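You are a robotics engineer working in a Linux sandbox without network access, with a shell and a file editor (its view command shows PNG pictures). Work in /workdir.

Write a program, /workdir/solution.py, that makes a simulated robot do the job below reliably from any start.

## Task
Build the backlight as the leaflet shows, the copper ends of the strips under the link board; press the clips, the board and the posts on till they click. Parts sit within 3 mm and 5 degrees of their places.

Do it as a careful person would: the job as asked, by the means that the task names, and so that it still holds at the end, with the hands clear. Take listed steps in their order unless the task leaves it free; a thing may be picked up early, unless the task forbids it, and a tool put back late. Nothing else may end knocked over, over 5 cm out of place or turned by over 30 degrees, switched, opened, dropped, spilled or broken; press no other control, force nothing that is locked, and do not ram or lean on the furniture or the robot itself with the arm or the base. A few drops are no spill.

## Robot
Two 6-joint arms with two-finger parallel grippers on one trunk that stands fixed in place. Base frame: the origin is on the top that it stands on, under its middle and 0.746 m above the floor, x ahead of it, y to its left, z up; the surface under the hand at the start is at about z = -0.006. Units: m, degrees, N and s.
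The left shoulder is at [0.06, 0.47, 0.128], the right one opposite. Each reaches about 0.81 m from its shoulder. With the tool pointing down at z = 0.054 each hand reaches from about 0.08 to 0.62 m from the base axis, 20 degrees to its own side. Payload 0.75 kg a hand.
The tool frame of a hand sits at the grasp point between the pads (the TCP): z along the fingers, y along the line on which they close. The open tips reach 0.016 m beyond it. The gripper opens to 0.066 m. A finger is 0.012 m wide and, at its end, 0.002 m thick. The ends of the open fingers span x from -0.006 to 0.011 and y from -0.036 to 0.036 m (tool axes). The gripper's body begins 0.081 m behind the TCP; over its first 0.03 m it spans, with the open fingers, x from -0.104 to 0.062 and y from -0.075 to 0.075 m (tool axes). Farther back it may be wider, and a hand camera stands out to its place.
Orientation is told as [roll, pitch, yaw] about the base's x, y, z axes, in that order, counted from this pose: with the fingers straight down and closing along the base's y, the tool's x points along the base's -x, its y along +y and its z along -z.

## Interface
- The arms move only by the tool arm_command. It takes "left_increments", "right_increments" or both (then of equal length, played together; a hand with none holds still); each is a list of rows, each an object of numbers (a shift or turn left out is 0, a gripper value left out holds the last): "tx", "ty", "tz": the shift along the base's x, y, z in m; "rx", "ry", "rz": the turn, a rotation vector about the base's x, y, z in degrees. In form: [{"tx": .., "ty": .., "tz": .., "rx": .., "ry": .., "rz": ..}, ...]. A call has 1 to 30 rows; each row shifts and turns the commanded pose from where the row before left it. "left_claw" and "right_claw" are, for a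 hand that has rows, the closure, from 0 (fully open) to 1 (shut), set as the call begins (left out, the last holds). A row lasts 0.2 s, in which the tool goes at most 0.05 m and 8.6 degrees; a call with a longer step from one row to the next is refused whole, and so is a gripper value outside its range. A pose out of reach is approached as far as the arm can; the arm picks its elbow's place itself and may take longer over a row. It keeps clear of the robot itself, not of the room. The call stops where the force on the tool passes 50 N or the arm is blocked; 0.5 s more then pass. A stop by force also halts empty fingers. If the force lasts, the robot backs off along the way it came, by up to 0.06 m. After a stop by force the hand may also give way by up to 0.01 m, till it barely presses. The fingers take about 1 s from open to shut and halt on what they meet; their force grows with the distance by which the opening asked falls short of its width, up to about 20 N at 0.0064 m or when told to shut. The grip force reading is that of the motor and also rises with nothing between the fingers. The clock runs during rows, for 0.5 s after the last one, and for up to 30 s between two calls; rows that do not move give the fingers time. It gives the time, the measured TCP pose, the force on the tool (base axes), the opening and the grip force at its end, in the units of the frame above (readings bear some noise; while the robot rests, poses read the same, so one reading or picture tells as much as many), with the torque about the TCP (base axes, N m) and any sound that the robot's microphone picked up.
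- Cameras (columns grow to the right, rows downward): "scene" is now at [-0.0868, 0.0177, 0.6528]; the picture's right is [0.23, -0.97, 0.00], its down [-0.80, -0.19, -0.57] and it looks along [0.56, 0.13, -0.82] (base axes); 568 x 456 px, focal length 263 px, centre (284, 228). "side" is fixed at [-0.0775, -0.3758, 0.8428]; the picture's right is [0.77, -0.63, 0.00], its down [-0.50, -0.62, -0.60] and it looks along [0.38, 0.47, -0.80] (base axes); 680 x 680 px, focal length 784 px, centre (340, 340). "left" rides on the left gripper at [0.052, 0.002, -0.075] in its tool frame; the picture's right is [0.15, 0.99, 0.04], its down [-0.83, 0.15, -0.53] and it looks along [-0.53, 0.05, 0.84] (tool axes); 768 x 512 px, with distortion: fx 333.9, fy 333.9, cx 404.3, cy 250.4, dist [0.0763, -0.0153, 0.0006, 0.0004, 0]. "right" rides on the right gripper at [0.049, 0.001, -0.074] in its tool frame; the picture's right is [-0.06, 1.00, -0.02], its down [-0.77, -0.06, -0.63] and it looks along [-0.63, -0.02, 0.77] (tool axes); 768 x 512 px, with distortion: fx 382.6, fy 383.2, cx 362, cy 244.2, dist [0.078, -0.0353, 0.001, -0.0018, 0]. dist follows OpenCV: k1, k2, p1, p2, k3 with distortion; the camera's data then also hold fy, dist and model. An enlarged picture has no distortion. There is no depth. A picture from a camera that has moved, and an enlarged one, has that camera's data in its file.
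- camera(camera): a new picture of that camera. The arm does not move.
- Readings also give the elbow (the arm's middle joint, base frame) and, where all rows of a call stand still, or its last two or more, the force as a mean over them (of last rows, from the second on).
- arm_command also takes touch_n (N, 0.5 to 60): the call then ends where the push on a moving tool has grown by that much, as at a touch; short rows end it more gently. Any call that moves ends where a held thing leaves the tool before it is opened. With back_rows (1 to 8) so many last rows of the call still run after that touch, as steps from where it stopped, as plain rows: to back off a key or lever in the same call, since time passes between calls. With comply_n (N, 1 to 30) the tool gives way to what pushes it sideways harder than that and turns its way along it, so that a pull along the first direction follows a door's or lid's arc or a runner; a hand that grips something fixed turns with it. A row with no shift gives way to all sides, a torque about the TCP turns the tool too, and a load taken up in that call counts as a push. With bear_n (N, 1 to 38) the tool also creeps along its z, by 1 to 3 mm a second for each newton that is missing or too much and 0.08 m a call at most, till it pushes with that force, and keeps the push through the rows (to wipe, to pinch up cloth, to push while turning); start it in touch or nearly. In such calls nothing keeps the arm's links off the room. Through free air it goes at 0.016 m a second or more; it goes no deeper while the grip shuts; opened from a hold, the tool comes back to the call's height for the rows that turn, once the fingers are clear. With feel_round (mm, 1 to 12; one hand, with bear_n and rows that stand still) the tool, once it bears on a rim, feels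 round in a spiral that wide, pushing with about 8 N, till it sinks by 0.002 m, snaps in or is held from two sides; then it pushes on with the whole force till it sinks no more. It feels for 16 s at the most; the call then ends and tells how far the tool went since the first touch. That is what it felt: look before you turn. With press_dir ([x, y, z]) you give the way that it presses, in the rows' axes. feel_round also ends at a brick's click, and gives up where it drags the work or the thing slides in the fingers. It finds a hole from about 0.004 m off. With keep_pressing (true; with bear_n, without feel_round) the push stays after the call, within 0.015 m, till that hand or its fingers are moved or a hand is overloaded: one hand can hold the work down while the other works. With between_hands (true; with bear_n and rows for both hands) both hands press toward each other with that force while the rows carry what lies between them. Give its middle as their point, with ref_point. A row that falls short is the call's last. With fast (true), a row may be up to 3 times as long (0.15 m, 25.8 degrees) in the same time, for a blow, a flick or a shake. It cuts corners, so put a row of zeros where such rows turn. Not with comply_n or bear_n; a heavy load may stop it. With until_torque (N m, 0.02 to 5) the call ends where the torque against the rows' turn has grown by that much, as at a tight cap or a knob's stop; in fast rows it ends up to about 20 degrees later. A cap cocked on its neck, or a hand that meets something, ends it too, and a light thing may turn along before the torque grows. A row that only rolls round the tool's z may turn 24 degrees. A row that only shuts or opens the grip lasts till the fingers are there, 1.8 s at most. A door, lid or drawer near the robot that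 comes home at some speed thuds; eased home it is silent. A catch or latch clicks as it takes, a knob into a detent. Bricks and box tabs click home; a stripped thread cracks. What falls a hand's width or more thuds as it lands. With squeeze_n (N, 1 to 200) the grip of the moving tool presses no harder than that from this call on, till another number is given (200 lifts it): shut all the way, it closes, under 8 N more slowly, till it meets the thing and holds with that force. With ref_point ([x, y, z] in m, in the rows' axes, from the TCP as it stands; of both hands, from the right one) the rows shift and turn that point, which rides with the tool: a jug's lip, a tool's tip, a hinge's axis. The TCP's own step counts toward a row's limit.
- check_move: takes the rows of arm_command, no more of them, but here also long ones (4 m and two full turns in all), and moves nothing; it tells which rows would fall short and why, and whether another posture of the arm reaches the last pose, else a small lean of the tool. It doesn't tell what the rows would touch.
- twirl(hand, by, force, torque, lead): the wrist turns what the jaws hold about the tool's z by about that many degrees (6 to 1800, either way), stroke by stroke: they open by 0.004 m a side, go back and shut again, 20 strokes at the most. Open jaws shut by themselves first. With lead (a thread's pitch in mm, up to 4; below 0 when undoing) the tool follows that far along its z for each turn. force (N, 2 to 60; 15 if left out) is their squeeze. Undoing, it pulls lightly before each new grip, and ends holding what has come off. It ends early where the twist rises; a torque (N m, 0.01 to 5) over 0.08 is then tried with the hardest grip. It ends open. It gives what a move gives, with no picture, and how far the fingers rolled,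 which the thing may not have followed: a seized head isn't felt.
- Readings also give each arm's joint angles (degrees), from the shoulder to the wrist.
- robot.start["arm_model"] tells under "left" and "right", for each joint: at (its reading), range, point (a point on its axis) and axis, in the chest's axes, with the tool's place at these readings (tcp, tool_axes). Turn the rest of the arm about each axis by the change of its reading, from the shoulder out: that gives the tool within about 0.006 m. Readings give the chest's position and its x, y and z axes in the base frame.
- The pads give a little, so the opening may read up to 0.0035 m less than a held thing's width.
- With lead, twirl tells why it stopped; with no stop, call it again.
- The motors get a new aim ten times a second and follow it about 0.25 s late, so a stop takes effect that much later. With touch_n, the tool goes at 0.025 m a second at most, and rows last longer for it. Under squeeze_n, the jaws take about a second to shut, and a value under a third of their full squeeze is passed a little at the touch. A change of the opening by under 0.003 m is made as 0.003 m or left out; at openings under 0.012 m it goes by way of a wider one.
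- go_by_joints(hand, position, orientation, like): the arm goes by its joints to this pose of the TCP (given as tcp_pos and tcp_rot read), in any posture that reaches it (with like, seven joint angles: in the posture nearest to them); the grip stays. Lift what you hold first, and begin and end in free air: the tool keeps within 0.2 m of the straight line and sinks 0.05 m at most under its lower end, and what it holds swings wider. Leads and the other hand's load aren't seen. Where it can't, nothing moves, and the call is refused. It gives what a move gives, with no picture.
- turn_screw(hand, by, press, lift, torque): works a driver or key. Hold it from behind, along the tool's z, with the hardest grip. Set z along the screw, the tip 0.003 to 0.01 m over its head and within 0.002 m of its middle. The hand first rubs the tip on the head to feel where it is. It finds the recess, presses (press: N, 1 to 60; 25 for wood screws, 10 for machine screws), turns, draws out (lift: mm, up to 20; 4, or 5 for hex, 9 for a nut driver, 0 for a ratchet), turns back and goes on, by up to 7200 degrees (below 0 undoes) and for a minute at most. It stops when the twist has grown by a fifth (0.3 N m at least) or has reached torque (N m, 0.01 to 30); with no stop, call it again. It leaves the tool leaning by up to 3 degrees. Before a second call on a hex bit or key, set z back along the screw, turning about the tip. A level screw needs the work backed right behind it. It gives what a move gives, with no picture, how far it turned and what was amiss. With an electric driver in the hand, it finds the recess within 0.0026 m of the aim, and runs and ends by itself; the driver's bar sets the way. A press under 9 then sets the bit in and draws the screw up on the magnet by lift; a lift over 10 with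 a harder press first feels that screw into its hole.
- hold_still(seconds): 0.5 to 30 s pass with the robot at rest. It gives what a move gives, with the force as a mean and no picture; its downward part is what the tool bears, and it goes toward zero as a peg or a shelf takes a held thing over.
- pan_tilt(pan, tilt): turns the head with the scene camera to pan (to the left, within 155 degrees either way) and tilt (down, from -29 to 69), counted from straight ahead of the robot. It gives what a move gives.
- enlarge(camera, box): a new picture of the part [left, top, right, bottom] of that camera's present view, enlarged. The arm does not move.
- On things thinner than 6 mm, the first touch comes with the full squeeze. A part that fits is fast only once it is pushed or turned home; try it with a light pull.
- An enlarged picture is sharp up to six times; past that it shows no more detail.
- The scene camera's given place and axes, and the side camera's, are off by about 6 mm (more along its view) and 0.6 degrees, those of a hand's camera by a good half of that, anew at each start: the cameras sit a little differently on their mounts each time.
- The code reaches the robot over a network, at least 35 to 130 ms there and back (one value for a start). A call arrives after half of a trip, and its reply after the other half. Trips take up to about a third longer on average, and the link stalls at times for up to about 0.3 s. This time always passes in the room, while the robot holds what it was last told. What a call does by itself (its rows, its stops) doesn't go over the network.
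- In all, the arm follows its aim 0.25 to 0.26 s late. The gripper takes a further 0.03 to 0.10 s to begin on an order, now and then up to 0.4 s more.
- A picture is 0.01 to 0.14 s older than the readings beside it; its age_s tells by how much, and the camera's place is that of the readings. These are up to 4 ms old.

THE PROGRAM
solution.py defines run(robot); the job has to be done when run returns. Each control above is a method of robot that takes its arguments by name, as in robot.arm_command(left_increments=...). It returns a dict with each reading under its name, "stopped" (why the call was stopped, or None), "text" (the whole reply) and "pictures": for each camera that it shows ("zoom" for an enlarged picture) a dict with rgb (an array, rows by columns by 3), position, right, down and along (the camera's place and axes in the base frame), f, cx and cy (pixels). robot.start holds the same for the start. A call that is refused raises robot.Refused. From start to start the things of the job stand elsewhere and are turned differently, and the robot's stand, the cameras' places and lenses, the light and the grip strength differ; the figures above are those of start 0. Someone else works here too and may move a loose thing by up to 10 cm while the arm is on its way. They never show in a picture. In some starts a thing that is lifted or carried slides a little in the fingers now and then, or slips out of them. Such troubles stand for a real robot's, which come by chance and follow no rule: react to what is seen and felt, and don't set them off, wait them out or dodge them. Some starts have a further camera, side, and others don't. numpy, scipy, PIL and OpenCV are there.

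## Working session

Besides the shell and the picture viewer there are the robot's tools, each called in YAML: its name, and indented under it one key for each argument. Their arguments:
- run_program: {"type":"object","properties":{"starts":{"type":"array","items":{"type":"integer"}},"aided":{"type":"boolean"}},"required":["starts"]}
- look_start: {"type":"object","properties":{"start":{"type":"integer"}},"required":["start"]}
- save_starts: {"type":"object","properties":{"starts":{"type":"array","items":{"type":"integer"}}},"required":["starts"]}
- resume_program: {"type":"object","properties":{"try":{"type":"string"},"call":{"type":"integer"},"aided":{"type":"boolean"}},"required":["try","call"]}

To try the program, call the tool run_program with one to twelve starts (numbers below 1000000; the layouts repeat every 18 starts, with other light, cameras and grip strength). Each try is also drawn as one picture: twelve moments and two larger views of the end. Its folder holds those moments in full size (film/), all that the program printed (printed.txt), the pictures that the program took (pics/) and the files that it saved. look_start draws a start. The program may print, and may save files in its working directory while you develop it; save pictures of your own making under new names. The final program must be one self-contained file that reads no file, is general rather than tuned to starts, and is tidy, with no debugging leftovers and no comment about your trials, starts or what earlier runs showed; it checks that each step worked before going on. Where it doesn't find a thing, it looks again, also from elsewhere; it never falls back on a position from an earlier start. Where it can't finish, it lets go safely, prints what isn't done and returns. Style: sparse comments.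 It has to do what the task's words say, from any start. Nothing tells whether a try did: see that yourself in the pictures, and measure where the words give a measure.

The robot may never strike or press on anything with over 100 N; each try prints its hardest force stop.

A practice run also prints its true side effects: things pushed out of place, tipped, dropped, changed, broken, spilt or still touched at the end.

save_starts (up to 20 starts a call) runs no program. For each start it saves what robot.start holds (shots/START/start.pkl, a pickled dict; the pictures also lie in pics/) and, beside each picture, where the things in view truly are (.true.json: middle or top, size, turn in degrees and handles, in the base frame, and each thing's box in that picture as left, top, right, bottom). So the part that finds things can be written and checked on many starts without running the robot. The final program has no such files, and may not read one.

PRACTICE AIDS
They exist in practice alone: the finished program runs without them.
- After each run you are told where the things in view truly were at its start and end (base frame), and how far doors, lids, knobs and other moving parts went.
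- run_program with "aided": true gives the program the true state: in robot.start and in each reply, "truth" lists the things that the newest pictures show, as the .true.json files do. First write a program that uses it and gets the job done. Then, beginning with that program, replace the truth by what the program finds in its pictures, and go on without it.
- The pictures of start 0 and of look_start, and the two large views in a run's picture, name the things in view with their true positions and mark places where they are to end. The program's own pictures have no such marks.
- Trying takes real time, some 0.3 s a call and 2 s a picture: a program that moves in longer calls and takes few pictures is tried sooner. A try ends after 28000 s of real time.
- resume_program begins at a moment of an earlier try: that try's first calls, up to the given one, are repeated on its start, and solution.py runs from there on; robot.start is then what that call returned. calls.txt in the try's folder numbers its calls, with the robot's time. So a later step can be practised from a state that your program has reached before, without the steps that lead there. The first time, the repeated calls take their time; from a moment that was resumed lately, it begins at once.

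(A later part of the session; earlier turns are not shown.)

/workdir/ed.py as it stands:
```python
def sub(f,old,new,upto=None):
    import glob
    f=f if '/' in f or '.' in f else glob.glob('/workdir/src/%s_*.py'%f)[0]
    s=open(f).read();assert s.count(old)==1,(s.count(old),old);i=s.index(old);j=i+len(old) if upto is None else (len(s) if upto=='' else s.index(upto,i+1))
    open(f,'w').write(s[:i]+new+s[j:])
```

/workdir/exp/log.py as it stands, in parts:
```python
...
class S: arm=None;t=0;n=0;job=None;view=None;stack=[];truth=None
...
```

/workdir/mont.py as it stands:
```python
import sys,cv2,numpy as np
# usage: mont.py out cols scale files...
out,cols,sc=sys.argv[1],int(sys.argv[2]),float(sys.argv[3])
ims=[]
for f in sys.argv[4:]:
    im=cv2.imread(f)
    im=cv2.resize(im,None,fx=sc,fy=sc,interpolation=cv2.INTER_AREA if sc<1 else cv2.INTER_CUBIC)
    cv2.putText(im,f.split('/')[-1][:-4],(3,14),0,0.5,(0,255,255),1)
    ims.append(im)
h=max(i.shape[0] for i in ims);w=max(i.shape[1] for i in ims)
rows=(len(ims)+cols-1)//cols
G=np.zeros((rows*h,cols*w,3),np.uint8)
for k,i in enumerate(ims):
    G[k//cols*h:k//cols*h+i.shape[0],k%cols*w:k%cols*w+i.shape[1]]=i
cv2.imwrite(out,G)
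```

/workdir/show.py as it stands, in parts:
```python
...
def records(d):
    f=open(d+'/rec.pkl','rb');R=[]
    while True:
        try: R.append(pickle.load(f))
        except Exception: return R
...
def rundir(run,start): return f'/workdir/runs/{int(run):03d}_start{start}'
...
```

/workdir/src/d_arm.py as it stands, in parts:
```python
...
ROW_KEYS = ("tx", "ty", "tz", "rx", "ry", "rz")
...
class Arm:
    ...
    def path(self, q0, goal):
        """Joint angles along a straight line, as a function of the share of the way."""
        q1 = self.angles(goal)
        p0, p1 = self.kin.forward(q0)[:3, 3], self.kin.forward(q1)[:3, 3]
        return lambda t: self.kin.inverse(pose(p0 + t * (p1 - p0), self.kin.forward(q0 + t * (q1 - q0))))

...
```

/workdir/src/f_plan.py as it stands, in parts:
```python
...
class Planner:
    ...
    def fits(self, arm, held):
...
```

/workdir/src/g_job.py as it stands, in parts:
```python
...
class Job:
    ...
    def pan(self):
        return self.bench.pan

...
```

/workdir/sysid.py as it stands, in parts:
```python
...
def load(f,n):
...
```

run_program:
  starts: [1,2,3,4,5,7]

```text
start 1: the program ran to its end; ended at 479 s after 278 calls; force stops 0; side effects: bl clip is still touched; picture: runs/011_start1/film.png
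truly, at the start (base frame, m): backlight pan middle [0.292, 0.069, 0.006], turned -96.0 degrees; backlight strip middle [0.334, 0.392, 0.011], turned 175.0 degrees; backlight strip middle [0.333, 0.341, 0.011], turned 179.0 degrees; backlight strip middle [0.363, 0.297, 0.011], turned -178.0 degrees; black strip clip middle [0.178, -0.193, 0.004], turned 51.0 degrees; black strip clip middle [0.201, -0.329, 0.004], turned -77.0 degrees; black strip clip middle [0.257, -0.275, 0.004], turned -58.0 degrees; black strip clip middle [0.181, -0.308, 0.004], turned 140.0 degrees; black strip clip middle [0.273, -0.25, 0.004], turned 166.0 degrees; black strip clip middle [0.158, -0.324, 0.004], turned -113.0 degrees; white diffuser post middle [0.198, -0.244, 0.004], turned -77.0 degrees; white diffuser post middle [0.222, -0.184, 0.004], turned -90.0 degrees; white diffuser post middle [0.251, -0.312, 0.004], turned 175.0 degrees; white diffuser post middle [0.281, -0.365, 0.0], turned -64.0 degrees; white diffuser post middle [0.406, -0.33, 0.0], turned -78.0 degrees; green link board middle [0.246, -0.146, 0.001], turned -94.0 degrees
truly, at the end (base frame, m): backlight pan middle [0.292, 0.069, 0.006], turned -96.0 degrees; backlight strip middle [0.359, 0.061, 0.011], turned -96.0 degrees; backlight strip middle [0.291, 0.067, 0.011], turned -96.0 degrees; backlight strip middle [0.224, 0.074, 0.011], turned -96.0 degrees; black strip clip middle [0.209, -0.014, 0.032], turned -87.0 degrees; black strip clip middle [0.201, -0.329, 0.004], turned -77.0 degrees; black strip clip middle [0.217, -0.006, 0.017], turned 157.0 degrees; black strip clip middle [0.181, -0.308, 0.004], turned 140.0 degrees; black strip clip middle [0.351, -0.019, 0.016], turned 84.0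 degrees; black strip clip middle [0.158, -0.324, 0.004], turned -113.0 degrees; white diffuser post middle [0.196, -0.246, 0.004], turned -149.0 degrees; white diffuser post middle [0.225, -0.185, 0.004], turned -4.0 degrees; white diffuser post middle [0.251, -0.315, 0.004], turned -92.0 degrees; white diffuser post middle [0.281, -0.365, 0.0], turned -64.0 degrees; white diffuser post middle [0.406, -0.33, 0.0], turned -78.0 degrees; green link board middle [0.246, -0.146, 0.001], turned -94.0 degrees

start 2: the program ran to its end; ended at 1220 s after 716 calls; force stops 1, the hardest at 121 N; side effects: bl post is still touched; bl post is still touched; picture: runs/011_start2/film.png
truly, at the start (base frame, m): backlight pan middle [0.312, 0.112, 0.01], turned 2.0 degrees; backlight strip middle [0.31, 0.503, 0.016], turned 179.0 degrees; backlight strip middle [0.352, 0.433, 0.016], turned 175.0 degrees; backlight strip middle [0.351, 0.387, 0.016], turned 0.0 degrees; black strip clip middle [0.228, -0.198, 0.009], turned 89.0 degrees; black strip clip middle [0.251, -0.158, 0.009], turned 65.0 degrees; black strip clip middle [0.24, -0.051, 0.005], turned 48.0 degrees; black strip clip middle [0.35, -0.101, 0.009], turned 139.0 degrees; black strip clip middle [0.328, -0.138, 0.009], turned -176.0 degrees; black strip clip middle [0.268, -0.112, 0.009], turned 162.0 degrees; white diffuser post middle [0.305, -0.197, 0.008], turned -180.0 degrees; white diffuser post middle [0.386, -0.131, 0.015], turned -7.0 degrees; white diffuser post middle [0.385, -0.195, 0.015], turned 112.0 degrees; white diffuser post middle [0.428, -0.203, 0.008], turned -70.0 degrees; white diffuser post middle [0.455, -0.094, 0.008], turned -62.0 degrees; green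 link board middle [0.341, -0.243, 0.01], turned -96.0 degrees
truly, at the end (base frame, m): backlight pan middle [0.314, 0.104, 0.01], turned 5.0 degrees; backlight strip middle [0.316, 0.105, 0.015], turned 5.0 degrees; backlight strip middle [0.31, 0.166, 0.015], turned 5.0 degrees; backlight strip middle [0.321, 0.043, 0.015], turned 5.0 degrees; black strip clip middle [0.388, 0.111, 0.019], turned 36.0 degrees; black strip clip middle [0.394, 0.049, 0.019], turned -40.0 degrees; black strip clip middle [0.383, 0.172, 0.019], turned 39.0 degrees; black strip clip middle [0.258, 0.099, 0.019], turned 9.0 degrees; black strip clip middle [0.264, 0.037, 0.019], turned 39.0 degrees; black strip clip middle [0.252, 0.16, 0.019], turned 62.0 degrees; white diffuser post middle [0.372, 0.078, 0.018], turned -106.0 degrees; white diffuser post middle [0.094, -0.046, 0.004], turned 123.0 degrees; white diffuser post middle [0.298, 0.071, 0.018], turned 37.0 degrees; white diffuser post middle [0.404, 0.143, 0.018], turned -1.0 degrees; white diffuser post middle [0.297, 0.078, 0.028], turned -12.0 degrees; green link board middle [0.193, 0.093, 0.023], turned 5.0 degrees

start 3: the program ran to its end; ended at 1317 s after 759 calls; force stops 0; side effects: bl link is still touched; picture: runs/011_start3/film.png
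truly, at the start (base frame, m): backlight pan middle [0.329, 0.098, 0.01], turned -95.0 degrees; backlight strip middle [0.376, 0.408, 0.016], turned -180.0 degrees; backlight strip middle [0.382, 0.366, 0.016], turned 175.0 degrees; backlight strip middle [0.382, 0.331, 0.016], turned 176.0 degrees; black strip clip middle [0.197, -0.186, 0.009], turned -12.0 degrees; black strip clip middle [0.207, -0.108, 0.005], turned 136.0 degrees; black strip clip middle [0.238, -0.192, 0.009], turned -50.0 degrees; black strip clip middle [0.259, -0.104, 0.005], turned 117.0 degrees; black strip clip middle [0.312, -0.123, 0.005], turned 12.0 degrees; black strip clip middle [0.255, -0.277, 0.009], turned -66.0 degrees; white diffuser post middle [0.332, -0.2, 0.015], turned 39.0 degrees; white diffuser post middle [0.226, -0.234, 0.009], turned 169.0 degrees; white diffuser post middle [0.179, -0.271, 0.009], turned 116.0 degrees; white diffuser post middle [0.374, -0.324, 0.009], turned -77.0 degrees; white diffuser post middle [0.485, -0.226, 0.004], turned -116.0 degrees; green link board middle [0.273, -0.322, 0.013], turned 79.0 degrees
truly, at the end (base frame, m): backlight pan middle [0.329, 0.098, 0.01], turned -95.0 degrees; backlight strip middle [0.265, 0.102, 0.015], turned -95.0 degrees; backlight strip middle [0.329, 0.096, 0.015], turned -95.0 degrees; backlight strip middle [0.393, 0.091, 0.015], turned -95.0 degrees; black strip clip middle [0.334, 0.156, 0.02], turned 75.0 degrees; black strip clip middle [0.323, 0.02, 0.02], turned 57.0 degrees; black strip clip middle [0.398, 0.15, 0.02], turned -11.0 degrees; black strip clip middle [0.259, 0.026, 0.02], turned -22.0 degrees; black strip clip middle [0.387, 0.015, 0.02], turned -83.0 degrees; black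 strip clip middle [0.27, 0.161, 0.02], turned 95.0 degrees; white diffuser post middle [0.332, -0.2, 0.015], turned 39.0 degrees; white diffuser post middle [0.226, -0.237, 0.009], turned -91.0 degrees; white diffuser post middle [0.177, -0.273, 0.009], turned -143.0 degrees; white diffuser post middle [0.371, -0.324, 0.009], turned -178.0 degrees; white diffuser post middle [0.485, -0.226, 0.004], turned -116.0 degrees; green link board middle [0.342, 0.224, 0.04], turned 84.0 degrees

start 4: the program ran to its end; ended at 234 s after 132 calls; force stops 0; side effects: bl strip is still touched; picture: runs/011_start4/film.png
truly, at the start (base frame, m): backlight pan middle [0.299, 0.13, 0.009], turned -5.0 degrees; backlight strip middle [0.34, 0.46, 0.014], turned -174.0 degrees; backlight strip middle [0.328, 0.413, 0.014], turned 180.0 degrees; backlight strip middle [0.324, 0.359, 0.014], turned 175.0 degrees; black strip clip middle [0.302, -0.056, 0.003], turned -110.0 degrees; black strip clip middle [0.291, -0.172, 0.007], turned 116.0 degrees; black strip clip middle [0.215, -0.188, 0.007], turned -80.0 degrees; black strip clip middle [0.309, -0.13, 0.007], turned -48.0 degrees; black strip clip middle [0.327, -0.153, 0.007], turned -73.0 degrees; black strip clip middle [0.197, -0.235, 0.007], turned 144.0 degrees; white diffuser post middle [0.258, -0.153, 0.006], turned 178.0 degrees; white diffuser post middle [0.255, -0.049, 0.002], turned -58.0 degrees; white diffuser post middle [0.359, -0.187, 0.013], turned 112.0 degrees; white diffuser post middle [0.205, -0.085, 0.007], turned -14.0 degrees; white diffuser post middle [0.424, -0.185, 0.006], turned 1.0 degrees; green link board middle [0.31, -0.229, 0.011], turned 91.0 degrees
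truly, at the end (base frame, m): backlight pan middle [0.299, 0.13, 0.009], turned -5.0 degrees; backlight strip middle [0.34, 0.46, 0.014], turned -174.0 degrees; backlight strip middle [0.328, 0.413, 0.014], turned 180.0 degrees; backlight strip middle [0.289, 0.068, 0.047], turned -5.0 degrees; black strip clip middle [0.302, -0.056, 0.003], turned -110.0 degrees; black strip clip middle [0.291, -0.172, 0.007], turned 116.0 degrees; black strip clip middle [0.215, -0.188, 0.007], turned -80.0 degrees; black strip clip middle [0.309, -0.13, 0.007], turned -48.0 degrees; black strip clip middle [0.327, -0.153, 0.007], turned -73.0 degrees; black strip clip middle [0.197, -0.235, 0.007], turned 144.0 degrees; white diffuser post middle [0.258, -0.153, 0.006], turned 178.0 degrees; white diffuser post middle [0.255, -0.049, 0.002], turned -58.0 degrees; white diffuser post middle [0.359, -0.187, 0.013], turned 112.0 degrees; white diffuser post middle [0.205, -0.085, 0.007], turned -14.0 degrees; white diffuser post middle [0.424, -0.185, 0.006], turned 1.0 degrees; green link board middle [0.31, -0.229, 0.011], turned 91.0 degrees

start 5: the program ran to its end; ended at 361 s after 225 calls; force stops 0; side effects: bl clip is still touched; picture: runs/011_start5/film.png
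truly, at the start (base frame, m): backlight pan middle [0.254, 0.057, 0.008], turned -94.0 degrees; backlight strip middle [0.319, 0.386, 0.014], turned 178.0 degrees; backlight strip middle [0.317, 0.341, 0.014], turned 179.0 degrees; backlight strip middle [0.316, 0.296, 0.014], turned 178.0 degrees; black strip clip middle [0.166, -0.197, 0.007], turned -7.0 degrees; black strip clip middle [0.199, -0.222, 0.007], turned -156.0 degrees; black strip clip middle [0.214, -0.278, 0.007], turned -105.0 degrees; black strip clip middle [0.257, -0.285, 0.007], turned 46.0 degrees; black strip clip middle [0.162, -0.286, 0.007], turned -98.0 degrees; black strip clip middle [0.172, -0.227, 0.007], turned -175.0 degrees; white diffuser post middle [0.19, -0.136, 0.002], turned 103.0 degrees; white diffuser post middle [0.229, -0.171, 0.006], turned 131.0 degrees; white diffuser post middle [0.289, -0.253, 0.013], turned -31.0 degrees; white diffuser post middle [0.395, -0.222, 0.002], turned 66.0 degrees; white diffuser post middle [0.291, -0.162, 0.006], turned -100.0 degrees; green link board middle [0.269, -0.327, 0.01], turned 85.0 degrees
truly, at the end (base frame, m): backlight pan middle [0.253, 0.055, 0.008], turned -94.0 degrees; backlight strip middle [0.253, 0.054, 0.013], turned -94.0 degrees; backlight strip middle [0.317, 0.049, 0.013], turned -94.0 degrees; backlight strip middle [0.189, 0.058, 0.013], turned -94.0 degrees; black strip clip middle [0.166, -0.197, 0.007], turned -7.0 degrees; black strip clip middle [0.311, -0.027, 0.019], turned 165.0 degrees; black strip clip middle [0.214, -0.278, 0.007], turned -105.0 degrees; black strip clip middle [0.316, -0.034, 0.033], turned -5.0 degrees; black strip clip middle [0.162, -0.286, 0.007], turned -98.0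 degrees; black strip clip middle [0.263, -0.205, 0.007], turned -174.0 degrees; white diffuser post middle [0.19, -0.136, 0.002], turned 103.0 degrees; white diffuser post middle [0.227, -0.172, 0.006], turned -168.0 degrees; white diffuser post middle [0.289, -0.253, 0.013], turned -31.0 degrees; white diffuser post middle [0.395, -0.222, 0.002], turned 66.0 degrees; white diffuser post middle [0.291, -0.162, 0.006], turned -94.0 degrees; green link board middle [0.269, -0.327, 0.01], turned 85.0 degrees

start 7: the program ran to its end; ended at 469 s after 280 calls; force stops 0; side effects: bl clip is still touched; picture: runs/011_start7/film.png
truly, at the start (base frame, m): backlight pan middle [0.311, 0.089, 0.009], turned 176.0 degrees; backlight strip middle [0.332, 0.416, 0.014], turned -11.0 degrees; backlight strip middle [0.342, 0.375, 0.014], turned -10.0 degrees; backlight strip middle [0.314, 0.301, 0.014], turned 173.0 degrees; black strip clip middle [0.355, -0.185, 0.007], turned 138.0 degrees; black strip clip middle [0.264, -0.208, 0.007], turned -49.0 degrees; black strip clip middle [0.294, -0.092, 0.003], turned 29.0 degrees; black strip clip middle [0.26, -0.095, 0.003], turned -65.0 degrees; black strip clip middle [0.361, -0.127, 0.007], turned -41.0 degrees; black strip clip middle [0.319, -0.25, 0.007], turned 52.0 degrees; white diffuser post middle [0.356, -0.24, 0.006], turned -54.0 degrees; white diffuser post middle [0.385, -0.156, 0.014], turned 117.0 degrees; white diffuser post middle [0.265, -0.247, 0.006], turned -158.0 degrees; white diffuser post middle [0.23, -0.297, 0.002], turned -111.0 degrees; white diffuser post middle [0.411, -0.127, 0.006], turned -31.0 degrees; green link board middle [0.421, -0.251, 0.008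], turned 115.0 degrees
truly, at the end (base frame, m): backlight pan middle [0.311, 0.09, 0.009], turned 176.0 degrees; backlight strip middle [0.313, 0.16, 0.014], turned 176.0 degrees; backlight strip middle [0.308, 0.09, 0.014], turned 176.0 degrees; backlight strip middle [0.304, 0.021, 0.014], turned 177.0 degrees; black strip clip middle [0.355, -0.185, 0.007], turned 138.0 degrees; black strip clip middle [0.264, -0.208, 0.007], turned -49.0 degrees; black strip clip middle [0.294, -0.092, 0.003], turned 29.0 degrees; black strip clip middle [0.222, 0.026, 0.02], turned 150.0 degrees; black strip clip middle [0.361, -0.127, 0.007], turned -41.0 degrees; black strip clip middle [0.216, 0.019, 0.036], turned -86.0 degrees; white diffuser post middle [0.356, -0.24, 0.006], turned -54.0 degrees; white diffuser post middle [0.385, -0.156, 0.014], turned 117.0 degrees; white diffuser post middle [0.265, -0.247, 0.006], turned -158.0 degrees; white diffuser post middle [0.23, -0.297, 0.002], turned -111.0 degrees; white diffuser post middle [0.411, -0.127, 0.006], turned -31.0 degrees; green link board middle [0.421, -0.251, 0.008], turned 115.0 degrees
```

```bash
cd /workdir; for s in 1 2 3 4 5 7; do echo == $s; grep -h "SETBACK\|Error" runs/011_start$s/log.txt | cut -c1-150 | uniq -f2 -c | head -14; done
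```

```text
== 1
      1  299 185 SETBACK the clip is not home ['add', 'fit']
      7  337 206 SETBACK a pin is not where it was ['add', 'fit', 'aim']
== 2
      1  662 393 SETBACK a pin is not where it was ['add', 'fit', 'aim']
      1  707 424 SETBACK the post is not home ['add', 'fit']
      1  787 464 SETBACK stopped in row 4 (left hand): the force on the tool passed its limit at 121 N (the readings are from after the stop); the commanded p
      4  958 564 SETBACK a pin is not where it was ['add', 'fit', 'aim']
      1 1063 631 SETBACK the post is not where it was seen ['add', 'take', 'inspect']
      3 1179 687 SETBACK a pin is not where it was ['add', 'fit', 'aim']
== 3
      8  716 415 SETBACK the board does not go onto its pins ['add', 'fit']
== 4
      8   98  62 SETBACK the pan is not where it was ['add', 'fit']
== 5
      1  246 148 SETBACK the clip is not home ['add', 'fit']
      1  259 157 SETBACK the clip is not where it was seen ['add', 'take', 'inspect']
      6  282 173 SETBACK a pin is not where it was ['add', 'fit', 'aim']
== 7
      1  185 118 SETBACK the pan is not where it was ['add', 'fit', 'aim']
      1  299 187 SETBACK the clip is not home ['add', 'fit']
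      7  334 207 SETBACK a pin is not where it was ['add', 'fit', 'aim']
```

```bash
cd /workdir && awk '$1>=80 && $1<=290' runs/011_start5/log.txt | cut -c1-130 | sed -n '1,45p;100,175p'
```

```text
  82  47    marks 13 [-0.6 -0.3 2.3][0.1 -0.0 -0.0]
  82  47    outline calibrate x 1.00 [-0.2 -0.0 -0.3][-0.0 -0.1 -0.1]
  82  48    marks 13 [-0.6 -0.2 2.3][0.1 -0.0 -0.1]
  82  48    outline survey x 0.99 [-0.3 -0.0 -0.3][-0.0 -0.1 -0.1]
  82  52 SURVEY scale 0.972 [258.8 65.2] s0(312,351)87 s0(311,306)86 s0(313,397)85 b0(275,-317)79 c0(205,-213)83 p0(294,-243)83 c0
  82  52 STEP strip 0 take left [315.2 351.9] pitch 0 q [-25.0 12.0 119.0 -2.0 48.0 -25.0] 
  90  55    search strip 0.72 [-9.0 -1.0 0.0][0.0 0.0 0.0]
  90  55    outline inspect strip 0.92 [-2.7 0.2 1.5][-0.2 0.6 0.4]
  93  57    settled 0 [-0.4 0.8 0.8][0.2 0.2 0.0]
  96  59    settled 2 [0.9 -0.3 -0.8][0.6 1.0 -0.0]
  97  60   took w-1.1 True
  97  60 STEP strip 0 fit left [322.5 55.7] pitch 0 q [-58.0 45.0 67.0 -2.0 67.0 -145.0] seat 2
 103  62    search strip 0.45 [-1.0 -1.0 0.0][0.0 0.0 0.0]
 103  62    outline measure_hold strip 0.60 [-0.6 -0.0 1.0][-0.0 -0.0 0.0]
 103  62    marks 3 [-0.9 0.6 0.4][-0.2 0.0 -0.1]
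 103  62    outline fit x 0.97 [-0.7 1.1 -0.6][-0.2 0.1 -0.1]
 106  64    settled 1 [-0.4 -0.5 -0.6][0.1 -0.2 0.1]
 106  65    search strip 0.58 [0.0 0.0 0.0][0.0 0.0 0.0]
 106  65    outline measure_hold strip 0.76 [-0.4 0.0 0.4][-0.0 -0.1 0.0]
 106  65    marks 3 [0.4 -0.1 0.5][0.2 -0.2 -0.3]
 106  65    outline aim x 0.95 [-0.0 0.2 0.3][-0.0 0.0 0.0]
 108  66    settled 1 [0.9 0.8 1.0][-0.2 0.1 0.2]
 114  70    settled 4 [0.2 -0.3 -0.9][-0.3 0.6 -0.1]
 115  71    sink [0.6 -0.6 8.7][-0.3 0.4 0.1] F [-2.0 3.3 3.2] w16.4
 120  72    stir [0.2 0.1 6.4][0.2 0.7 -0.0] F [-3.2 4.4 0.1] w16.4
 121  73    sink [0.3 -0.9 4.0][0.1 0.8 0.1] F [-0.5 1.9 1.3] w16.4
 123  74    sink [-0.1 -0.1 0.6][0.7 1.1 0.1] F [-3.3 4.1 1.0] w16.4
 123  74    engaged True [-0.1 -0.1 0.6][0.7 1.1 0.1] F [-3.3 4.1 1.0] w16.4
 124  75    bear 3 [-0.2 0.0 -0.3][0.6 1.0 -0.1] F [-1.2 0.0 4.1] w16.4
 126  76    bear 0 [-0.1 -0.2 -0.2][0.5 1.0 0.0] F [-1.6 2.8 -1.0] w16.4
 128  79    marks 5 [0.5 -0.5 -0.1][0.1 -0.0 -0.0]
 128  79    outline fit x 0.95 [0.4 -0.5 -0.0][-0.1 0.1 0.0]
 128  79    search strip 0.70 [0.0 0.0 0.0][0.0 0.0 0.0]
 128  79    outline is_seated strip 0.86 [-0.3 -0.1 0.4][0.0 -0.0 -0.1]
 128  79   seated True
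 128  79 FITTED strip
 128  79 STEP strip 0 take left [308.5 306.8] pitch 0 q [-34.0 15.0 116.0 -2.0 49.0 147.0] 
 141  83    search strip 0.62 [-4.0 -1.0 0.0][0.0 0.0 0.0]
 141  83    outline inspect strip 0.92 [-0.5 -0.1 1.0][0.1 0.2 0.3]
 144  85    settled 0 [-1.4 -0.1 1.6][-0.0 -0.0 0.0]
 146  86    settled 1 [-0.9 -0.5 -0.8][0.6 1.0 0.1]
 147  87   took w-1.1 True
 147  87 STEP strip 0 fit left [194.0 55.3] pitch -1 q [-72.0 35.0 85.0 -3.0 59.0 21.0] seat 0
 152  89    search strip 0.16 [-1.0 0.0 0.0][0.0 0.0 0.0]
 152  89    outline measure_hold strip 0.50 [-0.6 0.1 0.6][0.0 -0.5 0.2]
 219 129    settled 2 [-0.0 0.7 0.8][-0.6 0.3 0.3]
 220 130   took w-1.6 True
 220 130 STEP clip 0 fit right [320.5 -18.3] pitch 0 q [57.0 47.0 62.0 5.0 70.0 104.0] seat 8
 225 132    search clip 0.66 [-1.0 -2.0 0.0][0.0 0.0 0.0]
 225 132    outline measure_hold clip 1.00 [-0.2 -0.2 0.5][-0.0 -1.1 0.0]
 225 132    marks 5 [-0.1 0.3 -0.4][-0.1 0.0 -0.3]
 225 132    outline fit x 0.70 [0.3 -0.4 0.4][-0.0 0.0 -0.0]
 227 133    settled 0 [-1.3 -0.3 -0.8][-0.5 -0.0 -0.2]
 227 134    search clip 0.66 [-1.0 -2.0 0.0][0.0 0.0 0.0]
 227 134    outline measure_hold clip 0.98 [-0.1 -0.1 0.1][-0.0 -0.2 -0.0]
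 227 134    outline aim x 0.79 [-0.0 -0.0 -0.0][-0.0 -0.0 0.0]
 228 135    settled 1 [1.2 1.4 2.3][0.3 -0.5 -0.1]
 231 137    settled 2 [0.3 0.0 0.1][-0.4 -0.0 -0.1]
 233 138    sink [0.1 0.2 4.1][-0.5 0.2 -0.2] F [-1.1 -1.9 0.9] w13.0
 234 139    sink [0.9 -0.5 2.7][-0.6 0.2 -0.3] F [0.1 -0.2 5.2] w13.0
 234 139    engaged True [0.9 -0.5 2.7][-0.6 0.2 -0.3] F [0.1 -0.2 5.2] w13.0
 235 140    bear 3 [0.5 -1.6 -0.3][-0.8 0.3 -0.2] F [-0.1 0.7 2.4] w13.0
 237 141    bear 8 [0.3 -2.0 -2.0][-0.9 0.4 -0.3] F [1.1 3.7 8.3] w13.0
 238 142    bear 13 [0.2 -2.0 -2.2][-0.7 0.2 -0.3] F [3.7 4.5 17.7] w13.0
 240 143    bear 18 [0.3 -2.1 -3.2][-0.7 0.3 -0.4] F [2.7 4.7 18.7] w13.0
 241 144    bear 23 [0.0 -3.2 -6.1][-0.8 0.3 -0.3] F [2.2 3.5 21.9] w11.2
 243 145    bear 0 [-0.1 -3.4 -4.9][-0.9 0.4 -0.3] F [-0.1 -0.6 0.2] w11.2
 246 148    marks 4 [-0.5 -0.6 0.6][-0.1 -0.0 -0.6]
 246 148    outline fit x 0.53 [-0.1 -1.7 -0.1][-0.0 -0.0 0.3]
 246 148    search clip 0.84 [0.0 0.0 0.0][0.0 0.0 0.0]
 246 148    outline is_seated clip 1.00 [-0.8 -0.3 1.0][0.1 -0.7 -0.0]
 246 148   seated True
 246 148 SETBACK the clip is not home ['add', 'fit']
 251 150    marks 17 [-0.5 -0.1 1.5][0.0 -0.1 -0.2]
 251 150    outline survey x 0.96 [-0.2 0.0 -0.1][-0.1 -0.2 -0.1]
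 251 154 SURVEY scale 0.972 [257.8 63.7] b0(275,-317)79 c0(177,-219)83 c0(262,-275)83 c0(220,-269)82 p0(294,-243)82 c0(168,-276)81
 251 154 STEP clip 0 take right [180.8 -219.3] pitch 0 q [62.0 9.0 124.0 4.0 46.0 60.0] 
 259 157    search clip 0.01 [-12.0 -7.0 0.0][0.0 0.0 0.0]
 259 157    search clip 0.13 [6.5 23.8 0.0][-0.0 0.0 105.0]
 259 157 SETBACK the clip is not where it was seen ['add', 'take', 'inspect']
 263 159    marks 15 [-1.2 -0.0 4.0][0.0 -0.0 -0.1]
 263 159    outline survey x 0.96 [-0.2 0.0 0.0][-0.1 -0.3 -0.1]
 263 163 SURVEY scale 0.972 [257.8 63.8] b0(275,-317)79 c0(262,-275)83 c0(220,-269)82 c0(269,-196)82 p0(295,-244)82 c0(171,-188)82
 263 163 STEP clip 0 take right [265.9 -276.0] pitch 0 q [40.0 10.0 123.0 4.0 46.0 38.0] 
 271 166    search clip 0.83 [1.0 -1.0 0.0][0.0 0.0 0.0]
 271 166    outline inspect clip 0.96 [-1.9 0.1 3.6][0.0 -0.4 -1.3]
 273 167    settled 0 [-0.2 0.8 -1.0][-0.3 0.0 -0.2]
 274 168    settled 1 [0.2 0.3 0.6][-1.0 0.9 -0.0]
 275 169   took w-1.6 True
 275 169 STEP clip 0 fit right [319.0 -20.4] pitch 1 q [57.0 46.0 63.0 5.0 69.0 104.0] seat 8
 280 171    search clip 0.43 [-3.1 -1.9 0.0][0.0 -0.0 -8.0]
 280 171    outline measure_hold clip 0.64 [-0.2 -0.1 0.2][-0.1 -0.6 -0.0]
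 280 171    marks 4 [0.1 0.8 0.3][-0.1 -0.0 -0.2]
 280 171    outline fit x 0.56 [0.2 -0.0 0.3][-0.1 0.0 0.1]
 282 172    settled 0 [-0.8 0.7 -0.6][-0.3 -0.2 -0.2]
 282 173    search clip 0.43 [1.1 -1.0 0.0][-0.0 0.0 8.0]
 282 173    outline measure_hold clip 0.65 [-0.2 -0.1 0.1][-0.1 -0.4 -0.0]
 282 173    outline aim x 0.00 [0.0 0.0 0.0][0.0 0.0 0.0]
 282 173 SETBACK a pin is not where it was ['add', 'fit', 'aim']
 287 175    marks 15 [-1.1 -0.0 3.8][0.0 -0.0 -0.1]
 287 175    outline survey x 0.96 [-0.2 0.0 -0.0][-0.1 -0.3 -0.1]
 287 179 SURVEY scale 0.972 [257.8 63.8] c0(265,-276)83 b0(275,-317)79 p0(294,-243)83 c0(220,-269)82 c0(269,-196)82 c0(172,-188)81
 287 179 STEP clip 0 fit right [319.2 -20.4] pitch 2 q [57.0 46.0 63.0 6.0 69.0 103.0] seat 8
```

```bash
cd /workdir && cat > fits.py <<'EOF'
# fits.py RUN starts: one line per fit: heights after each sink/stir/bear
import sys,re
for s in sys.argv[2:]:
    print('==',s);o=None
    for l in open(f'runs/{int(sys.argv[1]):03d}_start{s}/log.txt'):
        w=l.split()
        if len(w)<3: continue
        if w[2]=='STEP' and w[5]=='fit': o=[w[1],w[3],w[6][0],'p'+w[w.index('pitch')+1]]
        elif o is None: continue
        elif w[2] in('sink','stir','bear'):
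            a=re.findall(r'\[([^\]]*)\]',l);z=a[0].split()[2]
            o.append({'sink':'','stir':'@'}.get(w[2],'')+z+('(%.0f)'%float(a[2].split()[2]) if w[2]=='bear' else ''))
        elif 'heard' in l: o.append('<'+l.split('heard: ')[1].strip("']\n")+'>')
        elif w[2] in('engaged','seated'): o.append(w[2][0]+w[3][0])
        elif w[2] in('FITTED','SETBACK'):
            if len(o)>4: print(*o[:34],w[2][:3])
            o=None
EOF
python3 fits.py 11 1 2 3 7 | cut -c1-210 | head -42;  awk '$2>=452 && $2<=465' runs/011_start2/log.txt | cut -c1-330
```

```text
== 1
61 strip l p0 8.2 4.6 1.1 eT -0.6(7) -0.6(3) sT FIT
87 strip l p-1 6.6 3.0 eT 1.4(1) 2.0(-2) sT FIT
116 strip l p1 8.6 4.4 0.2 eT -0.7(10) -0.6(0) sT FIT
139 clip r p1 5.9 4.3 @2.8 0.6 eT -1.3(7) -1.4(11) <snap> -2.1(14) -2.2(-0) sT FIT
164 clip r p1 6.9 4.5 4.0 @0.5 0.4 eT -0.7(8) -0.8(12) -0.9(15) -1.9(20) -5.6(22) -5.5(2) sT SET
== 2
60 strip l p1 6.4 1.0 eT 0.4(5) 0.4(2) sT FIT
82 strip l p1 8.2 4.1 2.1 eT 1.2(8) 1.2(2) sT FIT
108 strip l p1 5.4 2.6 eT 1.3(4) 1.3(-1) sT FIT
134 clip r p1 4.4 -1.0 eT -1.3(6) -1.5(12) <snap> -2.5(15) -2.5(-2) sT FIT
168 clip r p16 2.9 1.2 eT <snap> -0.6(6) -0.7(3) sT FIT
191 clip r p16 5.2 5.9 @3.7 0.5 eT <snap> -2.5(6) -2.4(0) sT FIT
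227 clip l p0 3.9 1.3 eT -0.8(1) -1.6(7) <snap> -2.7(16) -2.5(-3) sT FIT
257 clip l p-15 4.2 -1.0 eT -1.4(6) -1.7(14) <snap> -2.6(18) -2.6(3) sT FIT
303 clip l p0 4.3 0.1 eT -0.3(3) <snap> -1.4(9) -1.3(-2) sT FIT
351 board l p-2 8.4 5.0 1.6 eT 1.0(8) <snap> 0.2(10) -0.1(3) sT FIT
374 post r p16 7.6 @4.2 3.0 @3.1 3.0 eF SET
399 post r p24 4.3 2.7 @1.4 1.3 eT 0.9(8) 0.8(12) 0.8(16) 0.7(22) 0.6(23) 0.4(29) -0.0(31) -0.2(38) -0.6(46) 0.5(2) sT SET
477 post l p-15 6.5 2.1 eT 2.0(4) 1.9(10) 1.8(15) 1.7(20) 1.6(24) <snap', 'stops so far: 1, the hardest at 121 N> 0.5(27) 0.8(-3) sT FIT
519 post l p0 8.0 @4.1 2.5 eT 2.4(7) 2.3(12) 2.3(17) 2.1(23) <snap', 'stops so far: 1, the hardest at 121 N> 1.1(23) 1.2(4) sF FIT
601 post r p8 <snap', 'stops so far: 1, the hardest at 121 N> SET
== 3
61 strip l p0 6.1 1.8 eT -0.5(7) -0.5(2) sT FIT
86 strip l p0 7.3 3.8 -0.2 eT -0.6(5) -0.6(2) sT FIT
110 strip l p1 6.4 1.5 eT -0.1(3) -0.2(-0) sT FIT
133 clip r p0 4.6 1.4 eT -1.4(6) -1.5(11) -1.6(14) -1.8(19) <snap> -2.9(26) -2.6(3) sT FIT
169 clip r p0 4.9 -0.1 eT -1.1(9) <snap> -2.1(13) -1.9(2) sT FIT
194 clip r p14 5.0 4.9 @2.5 1.3 eT -0.1(6) -0.2(9) -0.4(13) -0.5(17) <snap> -1.6(23) -1.2(0) sT FIT
244 clip l p0 4.5 2.7 eT 0.2(1) -1.5(6) -1.8(15) <snap> -2.9(19) -2.9(-4) sT FIT
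281 clip l p0 3.7 3.0 @-1.4 -1.4 eT -1.5(8) -1.6(13) -1.6(16) -1.7(22) <snap> -2.4(26) -2.4(-2) sT FIT
325 clip l p0 5.1 4.2 @-1.0 -1.3 eT -1.4(10) -1.4(13) -1.4(18) -1.1(22) -1.2(26) <snap> -2.6(30) -2.7(2) sT FIT
373 board l p-2 13.2 @12.9 12.8 @12.7 12.6 eF 13.0 @12.8 12.8 @12.7 12.6 eF 13.2 @13.0 13.0 @12.9 12.9 eF SET
421 board l p-3 13.6 @13.6 13.5 @13.4 13.4 eF 13.0 @13.0 13.0 @13.0 12.6 eF 12.9 @12.9 12.8 @12.8 12.8 eF SET
475 board l p-3 13.1 @13.0 12.9 @12.8 12.8 eF 13.4 @13.3 13.3 @13.0 12.9 eF 13.3 @13.2 13.2 @13.1 13.0 eF SET
518 board l p-4 13.0 @13.0 12.8 @13.2 13.2 eF 12.9 @12.8 12.7 @12.6 12.5 eF 13.3 @13.2 13.2 @13.1 13.1 eF SET
567 board l p-4 13.4 @13.1 12.9 @12.9 12.8 eF 13.0 @12.9 12.9 @12.8 12.7 eF 13.5 @13.4 13.4 @13.2 13.2 eF SET
609 board l p-4 13.1 @13.1 13.0 @12.9 13.0 eF 13.3 @12.9 12.9 @12.9 12.6 eF 13.2 @12.9 12.9 @12.8 12.8 eF SET
660 board l p-4 13.4 @12.9 12.8 @12.7 12.6 eF 13.5 @13.4 13.4 @13.2 13.2 eF 12.9 @12.9 12.8 @12.8 12.8 eF SET
709 board l p-4 13.3 @13.2 13.0 @12.9 12.9 eF 13.3 @13.2 13.2 @13.0 12.9 eF 12.9 @12.9 12.7 @12.6 12.6 eF SET
== 7
61 strip l p0 10.3 6.8 5.7 @3.9 2.1 eT 0.6(4) 0.7(-1) sT FIT
 772 453    search post 0.74 [4.0 -7.0 0.0][0.0 0.0 0.0]
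 772 453    outline inspect post 0.97 [-0.4 -0.3 0.9][-0.1 -0.1 0.3]
 784 462    settled 8 [-0.9 -2.7 8.9][-0.6 -0.6 -0.1]
 787 464    TEXT ['stops so far: 1, the hardest at 121 N', 'stopped in row 4 (left hand): the force on the tool passed its limit at 121 N (the readings are from after the stop); the commanded pose is now the measured one']
 787 464 SETBACK stopped in row 4 (left hand): the force on the tool passed its limit at 121 N (the readings are from after the stop); the commanded pose is now the measured one ['add', 'take', 'settle', 'creep']
 793 465    TEXT ['stops so far: 1, the hardest at 121 N']
```

```bash
cd /workdir
awk '$2>=436 && $2<=453' runs/011_start2/log.txt | cut -c1-160; python3 - <<'EOF'
import sys;sys.path.insert(0,'/workdir')
from show import *
R=records(rundir(11,2))
for r in R:
    if r['what']=='cmd' and 451<=r['n']<=465 and 'left_increments' in r['k']:
        rows=r['k']['left_increments'];S=np.array([[x[k] for k in ROW_KEYS] for x in rows]).sum(0)
        print(r['n'],S[:3]*1000,S[3:],np.array(r['r']['left_tcp_pos'])*1000,np.array(r['r']['left_ft_force']),r['r']['left_torque'],r['r']['left_gripper_width'])
EOF
python3 show.py 11 2 453 c=1; cp v/a.png v/b.png; python3 show.py 11 3 375-379 c=2; python3 mont.py v/c.png 1 1 v/b.png v/a.png
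```

```text
 734 439    settled 4 [-0.1 -0.9 0.2][-0.4 0.5 -0.4]
 735 440   took w-1.3 True
 735 440 STEP post 1 put right [112.5 -99.8] pitch -49 q [103.0 27.0 119.0 -78.0 48.0 137.0] 
 747 443    settled 1 [0.2 0.3 2.2][0.3 0.1 -0.1]
 755 448 STEP post 0 take left [120.8 -93.3] pitch 0 q [-85.0 61.0 38.0 2.0 78.0 -143.0] 
 772 453    search post 0.74 [4.0 -7.0 0.0][0.0 0.0 0.0]
 772 453    outline inspect post 0.97 [-0.4 -0.3 0.9][-0.1 -0.1 0.3]
451 [-61.1 -495.6 -146.1] [ -4.5  -5.1  58.7] [212.8  37.1  59.1] [ -2.3   6.2   0.1] [-0.04, -0.06, -0.09] 0.0221
452 [-94.3 -120.3 -21.9] [  0.2   0.1   0.4] [122.6 -88.7  39.6] [ -0.7   0.1   3.1] [0.04, 0.01, 0.0] 0.0221
454 [ 12.8  -9.7 -10.6] [ -2.9   0.4   0.3] [128.0 -102.4  38.4] [ -0.4  -4.4  13.1] [-0.08, 0.02, 0.09] 0.0219
455 [  0.3   3.0  -7.5] [  1.4  -0.5   0.4] [128.3 -102.2  38.4] [ -1.4  -2.0  14.4] [-0.09, 0.04, -0.11] 0.0218
456 [ -0.3   1.1  -3.7] [  0.6  -0.2  -0.0] [128.1 -102.0  38.5] [ -2.4   2.8  15.8] [-0.26, -0.06, -0.07] 0.0219
457 [ -0.1   1.4  -4.4] [  0.8  -0.2   0.1] [127.9 -102.1  38.5] [ -1.4   0.0  18.1] [-0.27, 0.01, -0.1] 0.0219
458 [ -0.1   1.2  -4.0] [  0.7  -0.3  -0.0] [127.9 -102.0  38.5] [ -1.4  -0.7  20.3] [-0.26, -0.03, -0.01] 0.0221
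459 [ -0.2   0.7  -3.5] [  0.5  -0.3   0.0] [127.7 -102.1  38.6] [ -2.7   5.8  21.1] [-0.29, 0.0, -0.1] 0.0221
460 [  0.8  -0.5   7.6] [ -1.5   1.7  -0.3] [128.1 -102.0  38.4] [  0.1  -5.7  19.6] [-0.2, -0.05, 0.03] 0.0219
461 [ -0.2   4.3 -17.5] [  2.4  -0.4   0.3] [128.2 -102.0  38.4] [ -2.3  10.5  25.9] [-0.48, -0.03, -0.04] 0.0219
462 [ -0.5   0.6  -3.3] [  0.5  -0.2  -0.0] [128.2 -102.0  38.5] [ -2.8   6.1  28.1] [-0.34, -0.02, -0.06] 0.0219
463 [ -0.2   0.7 -16.6] [  1.0  -0.1  -0.0] [128.6 -103.3  38.5] [ -3.1  19.2  35.7] [-0.48, -0.09, -0.13] 0.0214
464 [  0.7   1.1   1.2] [ -1.6   0.9  -0.2] [147.1 -99.8  13.0] [ -0.9   6.4   0.1] [-0.04, 0.03, -0.07] 0.0221
465 [128.1 626.5 191.3] [  4.9   4.4 -61.2] [271.1 520.1 213.9] [ -2.4  -0.7  -2.7] [-0.03, -0.06, 0.1] 0.0221
```

View /workdir/v/c.png

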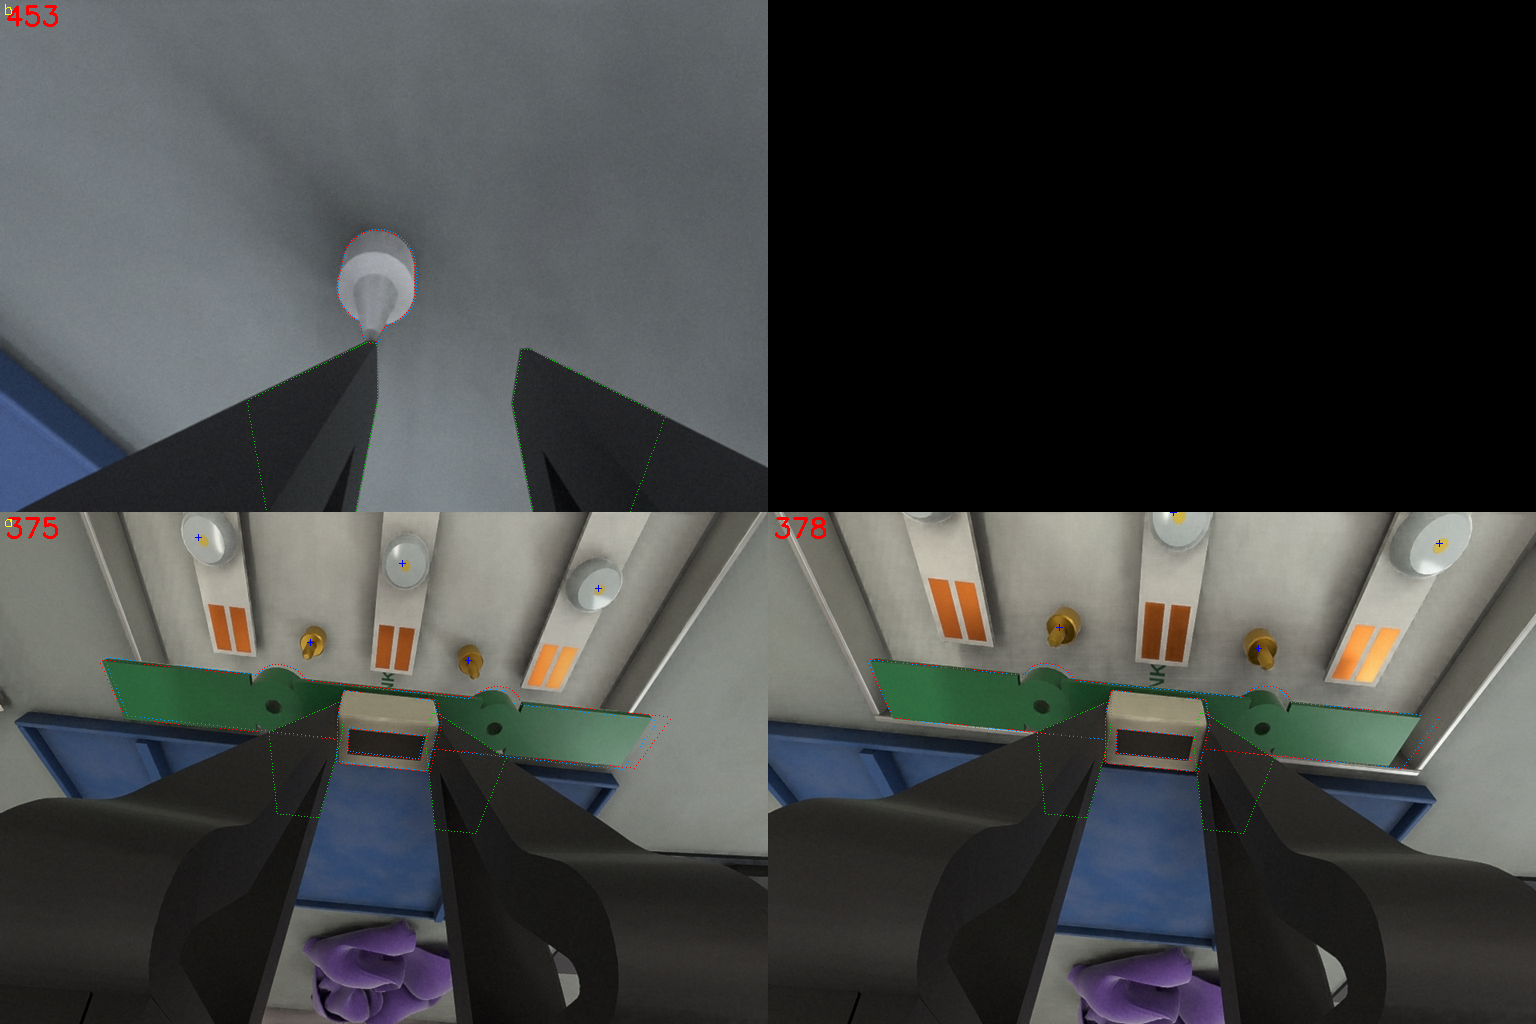

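```bash
cd /workdir && python3 - <<'EOF'
import json,numpy as np,collections
A=collections.defaultdict(list)
for s in range(18):
    T=json.load(open(f'shots/{s}/pics/000_scene.true.json'))['things'];pan=[t for t in T if 'pan' in t['name']][0];sc=pan['size'][0]/.34
    for t in T:
        A[t['name'],round(t.get('tilt',0)/90)].append(np.r_[t['size'],t['foot_top_z'][1]-t['foot_top_z'][0],t['foot_top_z'][0]-pan['foot_top_z'][0]]/sc*1000)
for k,v in A.items(): print(k,len(v),np.mean(v,0).round(2),np.std(v,0).round(2))
EOF
cat ba.py | cut -c1-220; python3 show.py 11 2 330-373 c=3 s=0.8
```

```text
('backlight pan', 0) 18 [340.   210.12  25.85  26.07   0.  ] [0.   0.31 0.27 0.43 0.  ]
('backlight strip', 0) 54 [280.1   17.95  10.53  10.81  13.02] [0.43 0.32 0.23 0.37 1.11]
('black strip clip', 0) 108 [15.05 15.05 15.05 15.12  3.49] [0.28 0.28 0.28 0.41 1.4 ]
('white diffuser post', 0) 17 [14.11 14.11 27.93 28.16  4.03] [0.24 0.24 0.26 0.35 0.19]
('white diffuser post', 1) 73 [14.09 14.09 27.91 15.49  2.25] [0.26 0.26 0.26 2.35 2.24]
('green link board', 0) 15 [ 17.96 155.99  22.77  23.1    3.96] [0.34 0.34 0.25 0.5  0.33]
('green link board', 1) 3 [ 17.9  156.09  23.21  19.54   1.69] [0.24 0.2  0.39 0.24 1.89]
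import sys,pickle
sys.path.insert(0,'src')
from b_vision import *
np.set_printoptions(precision=2,suppress=True,linewidth=200)
def sdist(v,T,S,uv):
    D=[]
    for so in S:
        so=so[apply(inv(v.T)@T,so)[:,2]>0.015]
        if len(so)<3: continue
        a=v.project(apply(T,so))
        a=a[cv2.convexHull(a.astype(np.float32),returnPoints=False)[:,0]]; d=np.roll(a,-1,0)-a; n=np.c_[d[:,1],-d[:,0]]/(norm(d,axis=1)[:,None]+1e-12)
        D.append((uv@n.T-(n*a).sum(1)).max(1))
    return np.min(D,0) if D else np.zeros(len(uv))
def ba(V,TT,P,groups,reaches,prior=(1e4,1e3),valid=None,sig=1.):
    # groups: list of (solids(p), channel(v), min strength)
    keys=list(P)
    for reach in reaches:
        obs=[]
        for v,T in zip(V,TT):
            oo=[]
            for sol,ch,th in groups:
                X,n=outline(v,T,sol(P),3); uv=v.project(apply(T,X))
                d,k=find_edges(ch(v),uv,n,reach); ok=k>th
                if valid: ok&=valid(v,uv+n*d[:,None],n)
                oo.append((uv+n*d[:,None])[ok])
            obs.append(oo)
        N=len(keys);A=np.zeros((N+6*len(V),)*2);g=np.zeros(len(A));rs=[]
        mk=lambda p:[gr[0](p) for gr in groups]
        res=lambda v,T,SS,oo:np.concatenate([sdist(v,T,S,o) for S,o in zip(SS,oo)])
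        S0=mk(P);Sd=[mk({**P,k:P[k]+0.01}) for k in keys]
        for i,(v,T,o) in enumerate(zip(V,TT,obs)):
            r=res(v,T,S0,o);rs.append(r)
            J=np.zeros((len(r),len(A)))
            for j in range(N): J[:,j]=(res(v,T,Sd[j],o)-r)/0.01
            for j in range(6): J[:,N+6*i+j]=(res(v,nudged(T,np.eye(6)[j]*1e-5),S0,o)-r)/1e-5
            w=1/(1+(r/(0.2*reach))**2); A+=J.T@(J*w[:,None]); g+=J.T@(r*w)
        x=-np.linalg.solve(A+np.diag(np.r_[np.ones(N)*reach**2/sig**2,np.tile([prior[0]]*3+[prior[1]]*3,len(V))*reach**2]),g)
        for j,k in enumerate(keys): P[k]+=x[j]
        TT=[nudged(T,x[N+6*i:N+6*i+6]) for i,T in enumerate(TT)]
    print([round(float(np.median(abs(r))),2) for r in rs],{k:round(float(v),2) for k,v in P.items()})
    return TT
def draw(V,TT,P,groups,out='v/a.png',cols=3,sc=0.6):
    ims=[]
    for v,T in zip(V,TT):
        im=v.rgb[...,::-1].astype(np.uint8).copy()
        for (sol,_,_),col in zip(groups,[(0,0,255),(0,255,255),(255,0,255),(0,255,0),(255,255,0)]):
            X,n=outline(v,T,sol(P),4)
            for u in v.project(apply(T,X)): cv2.circle(im,tuple(np.round(u).astype(int)),1,col,-1)
        ims.append(cv2.resize(im,None,fx=sc,fy=sc,interpolation=cv2.INTER_AREA))
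    while len(ims)%cols: ims.append(ims[0]*0)
    cv2.imwrite(out,np.vstack([np.hstack(ims[i:i+cols]) for i in range(0,len(ims),cols)]))
```

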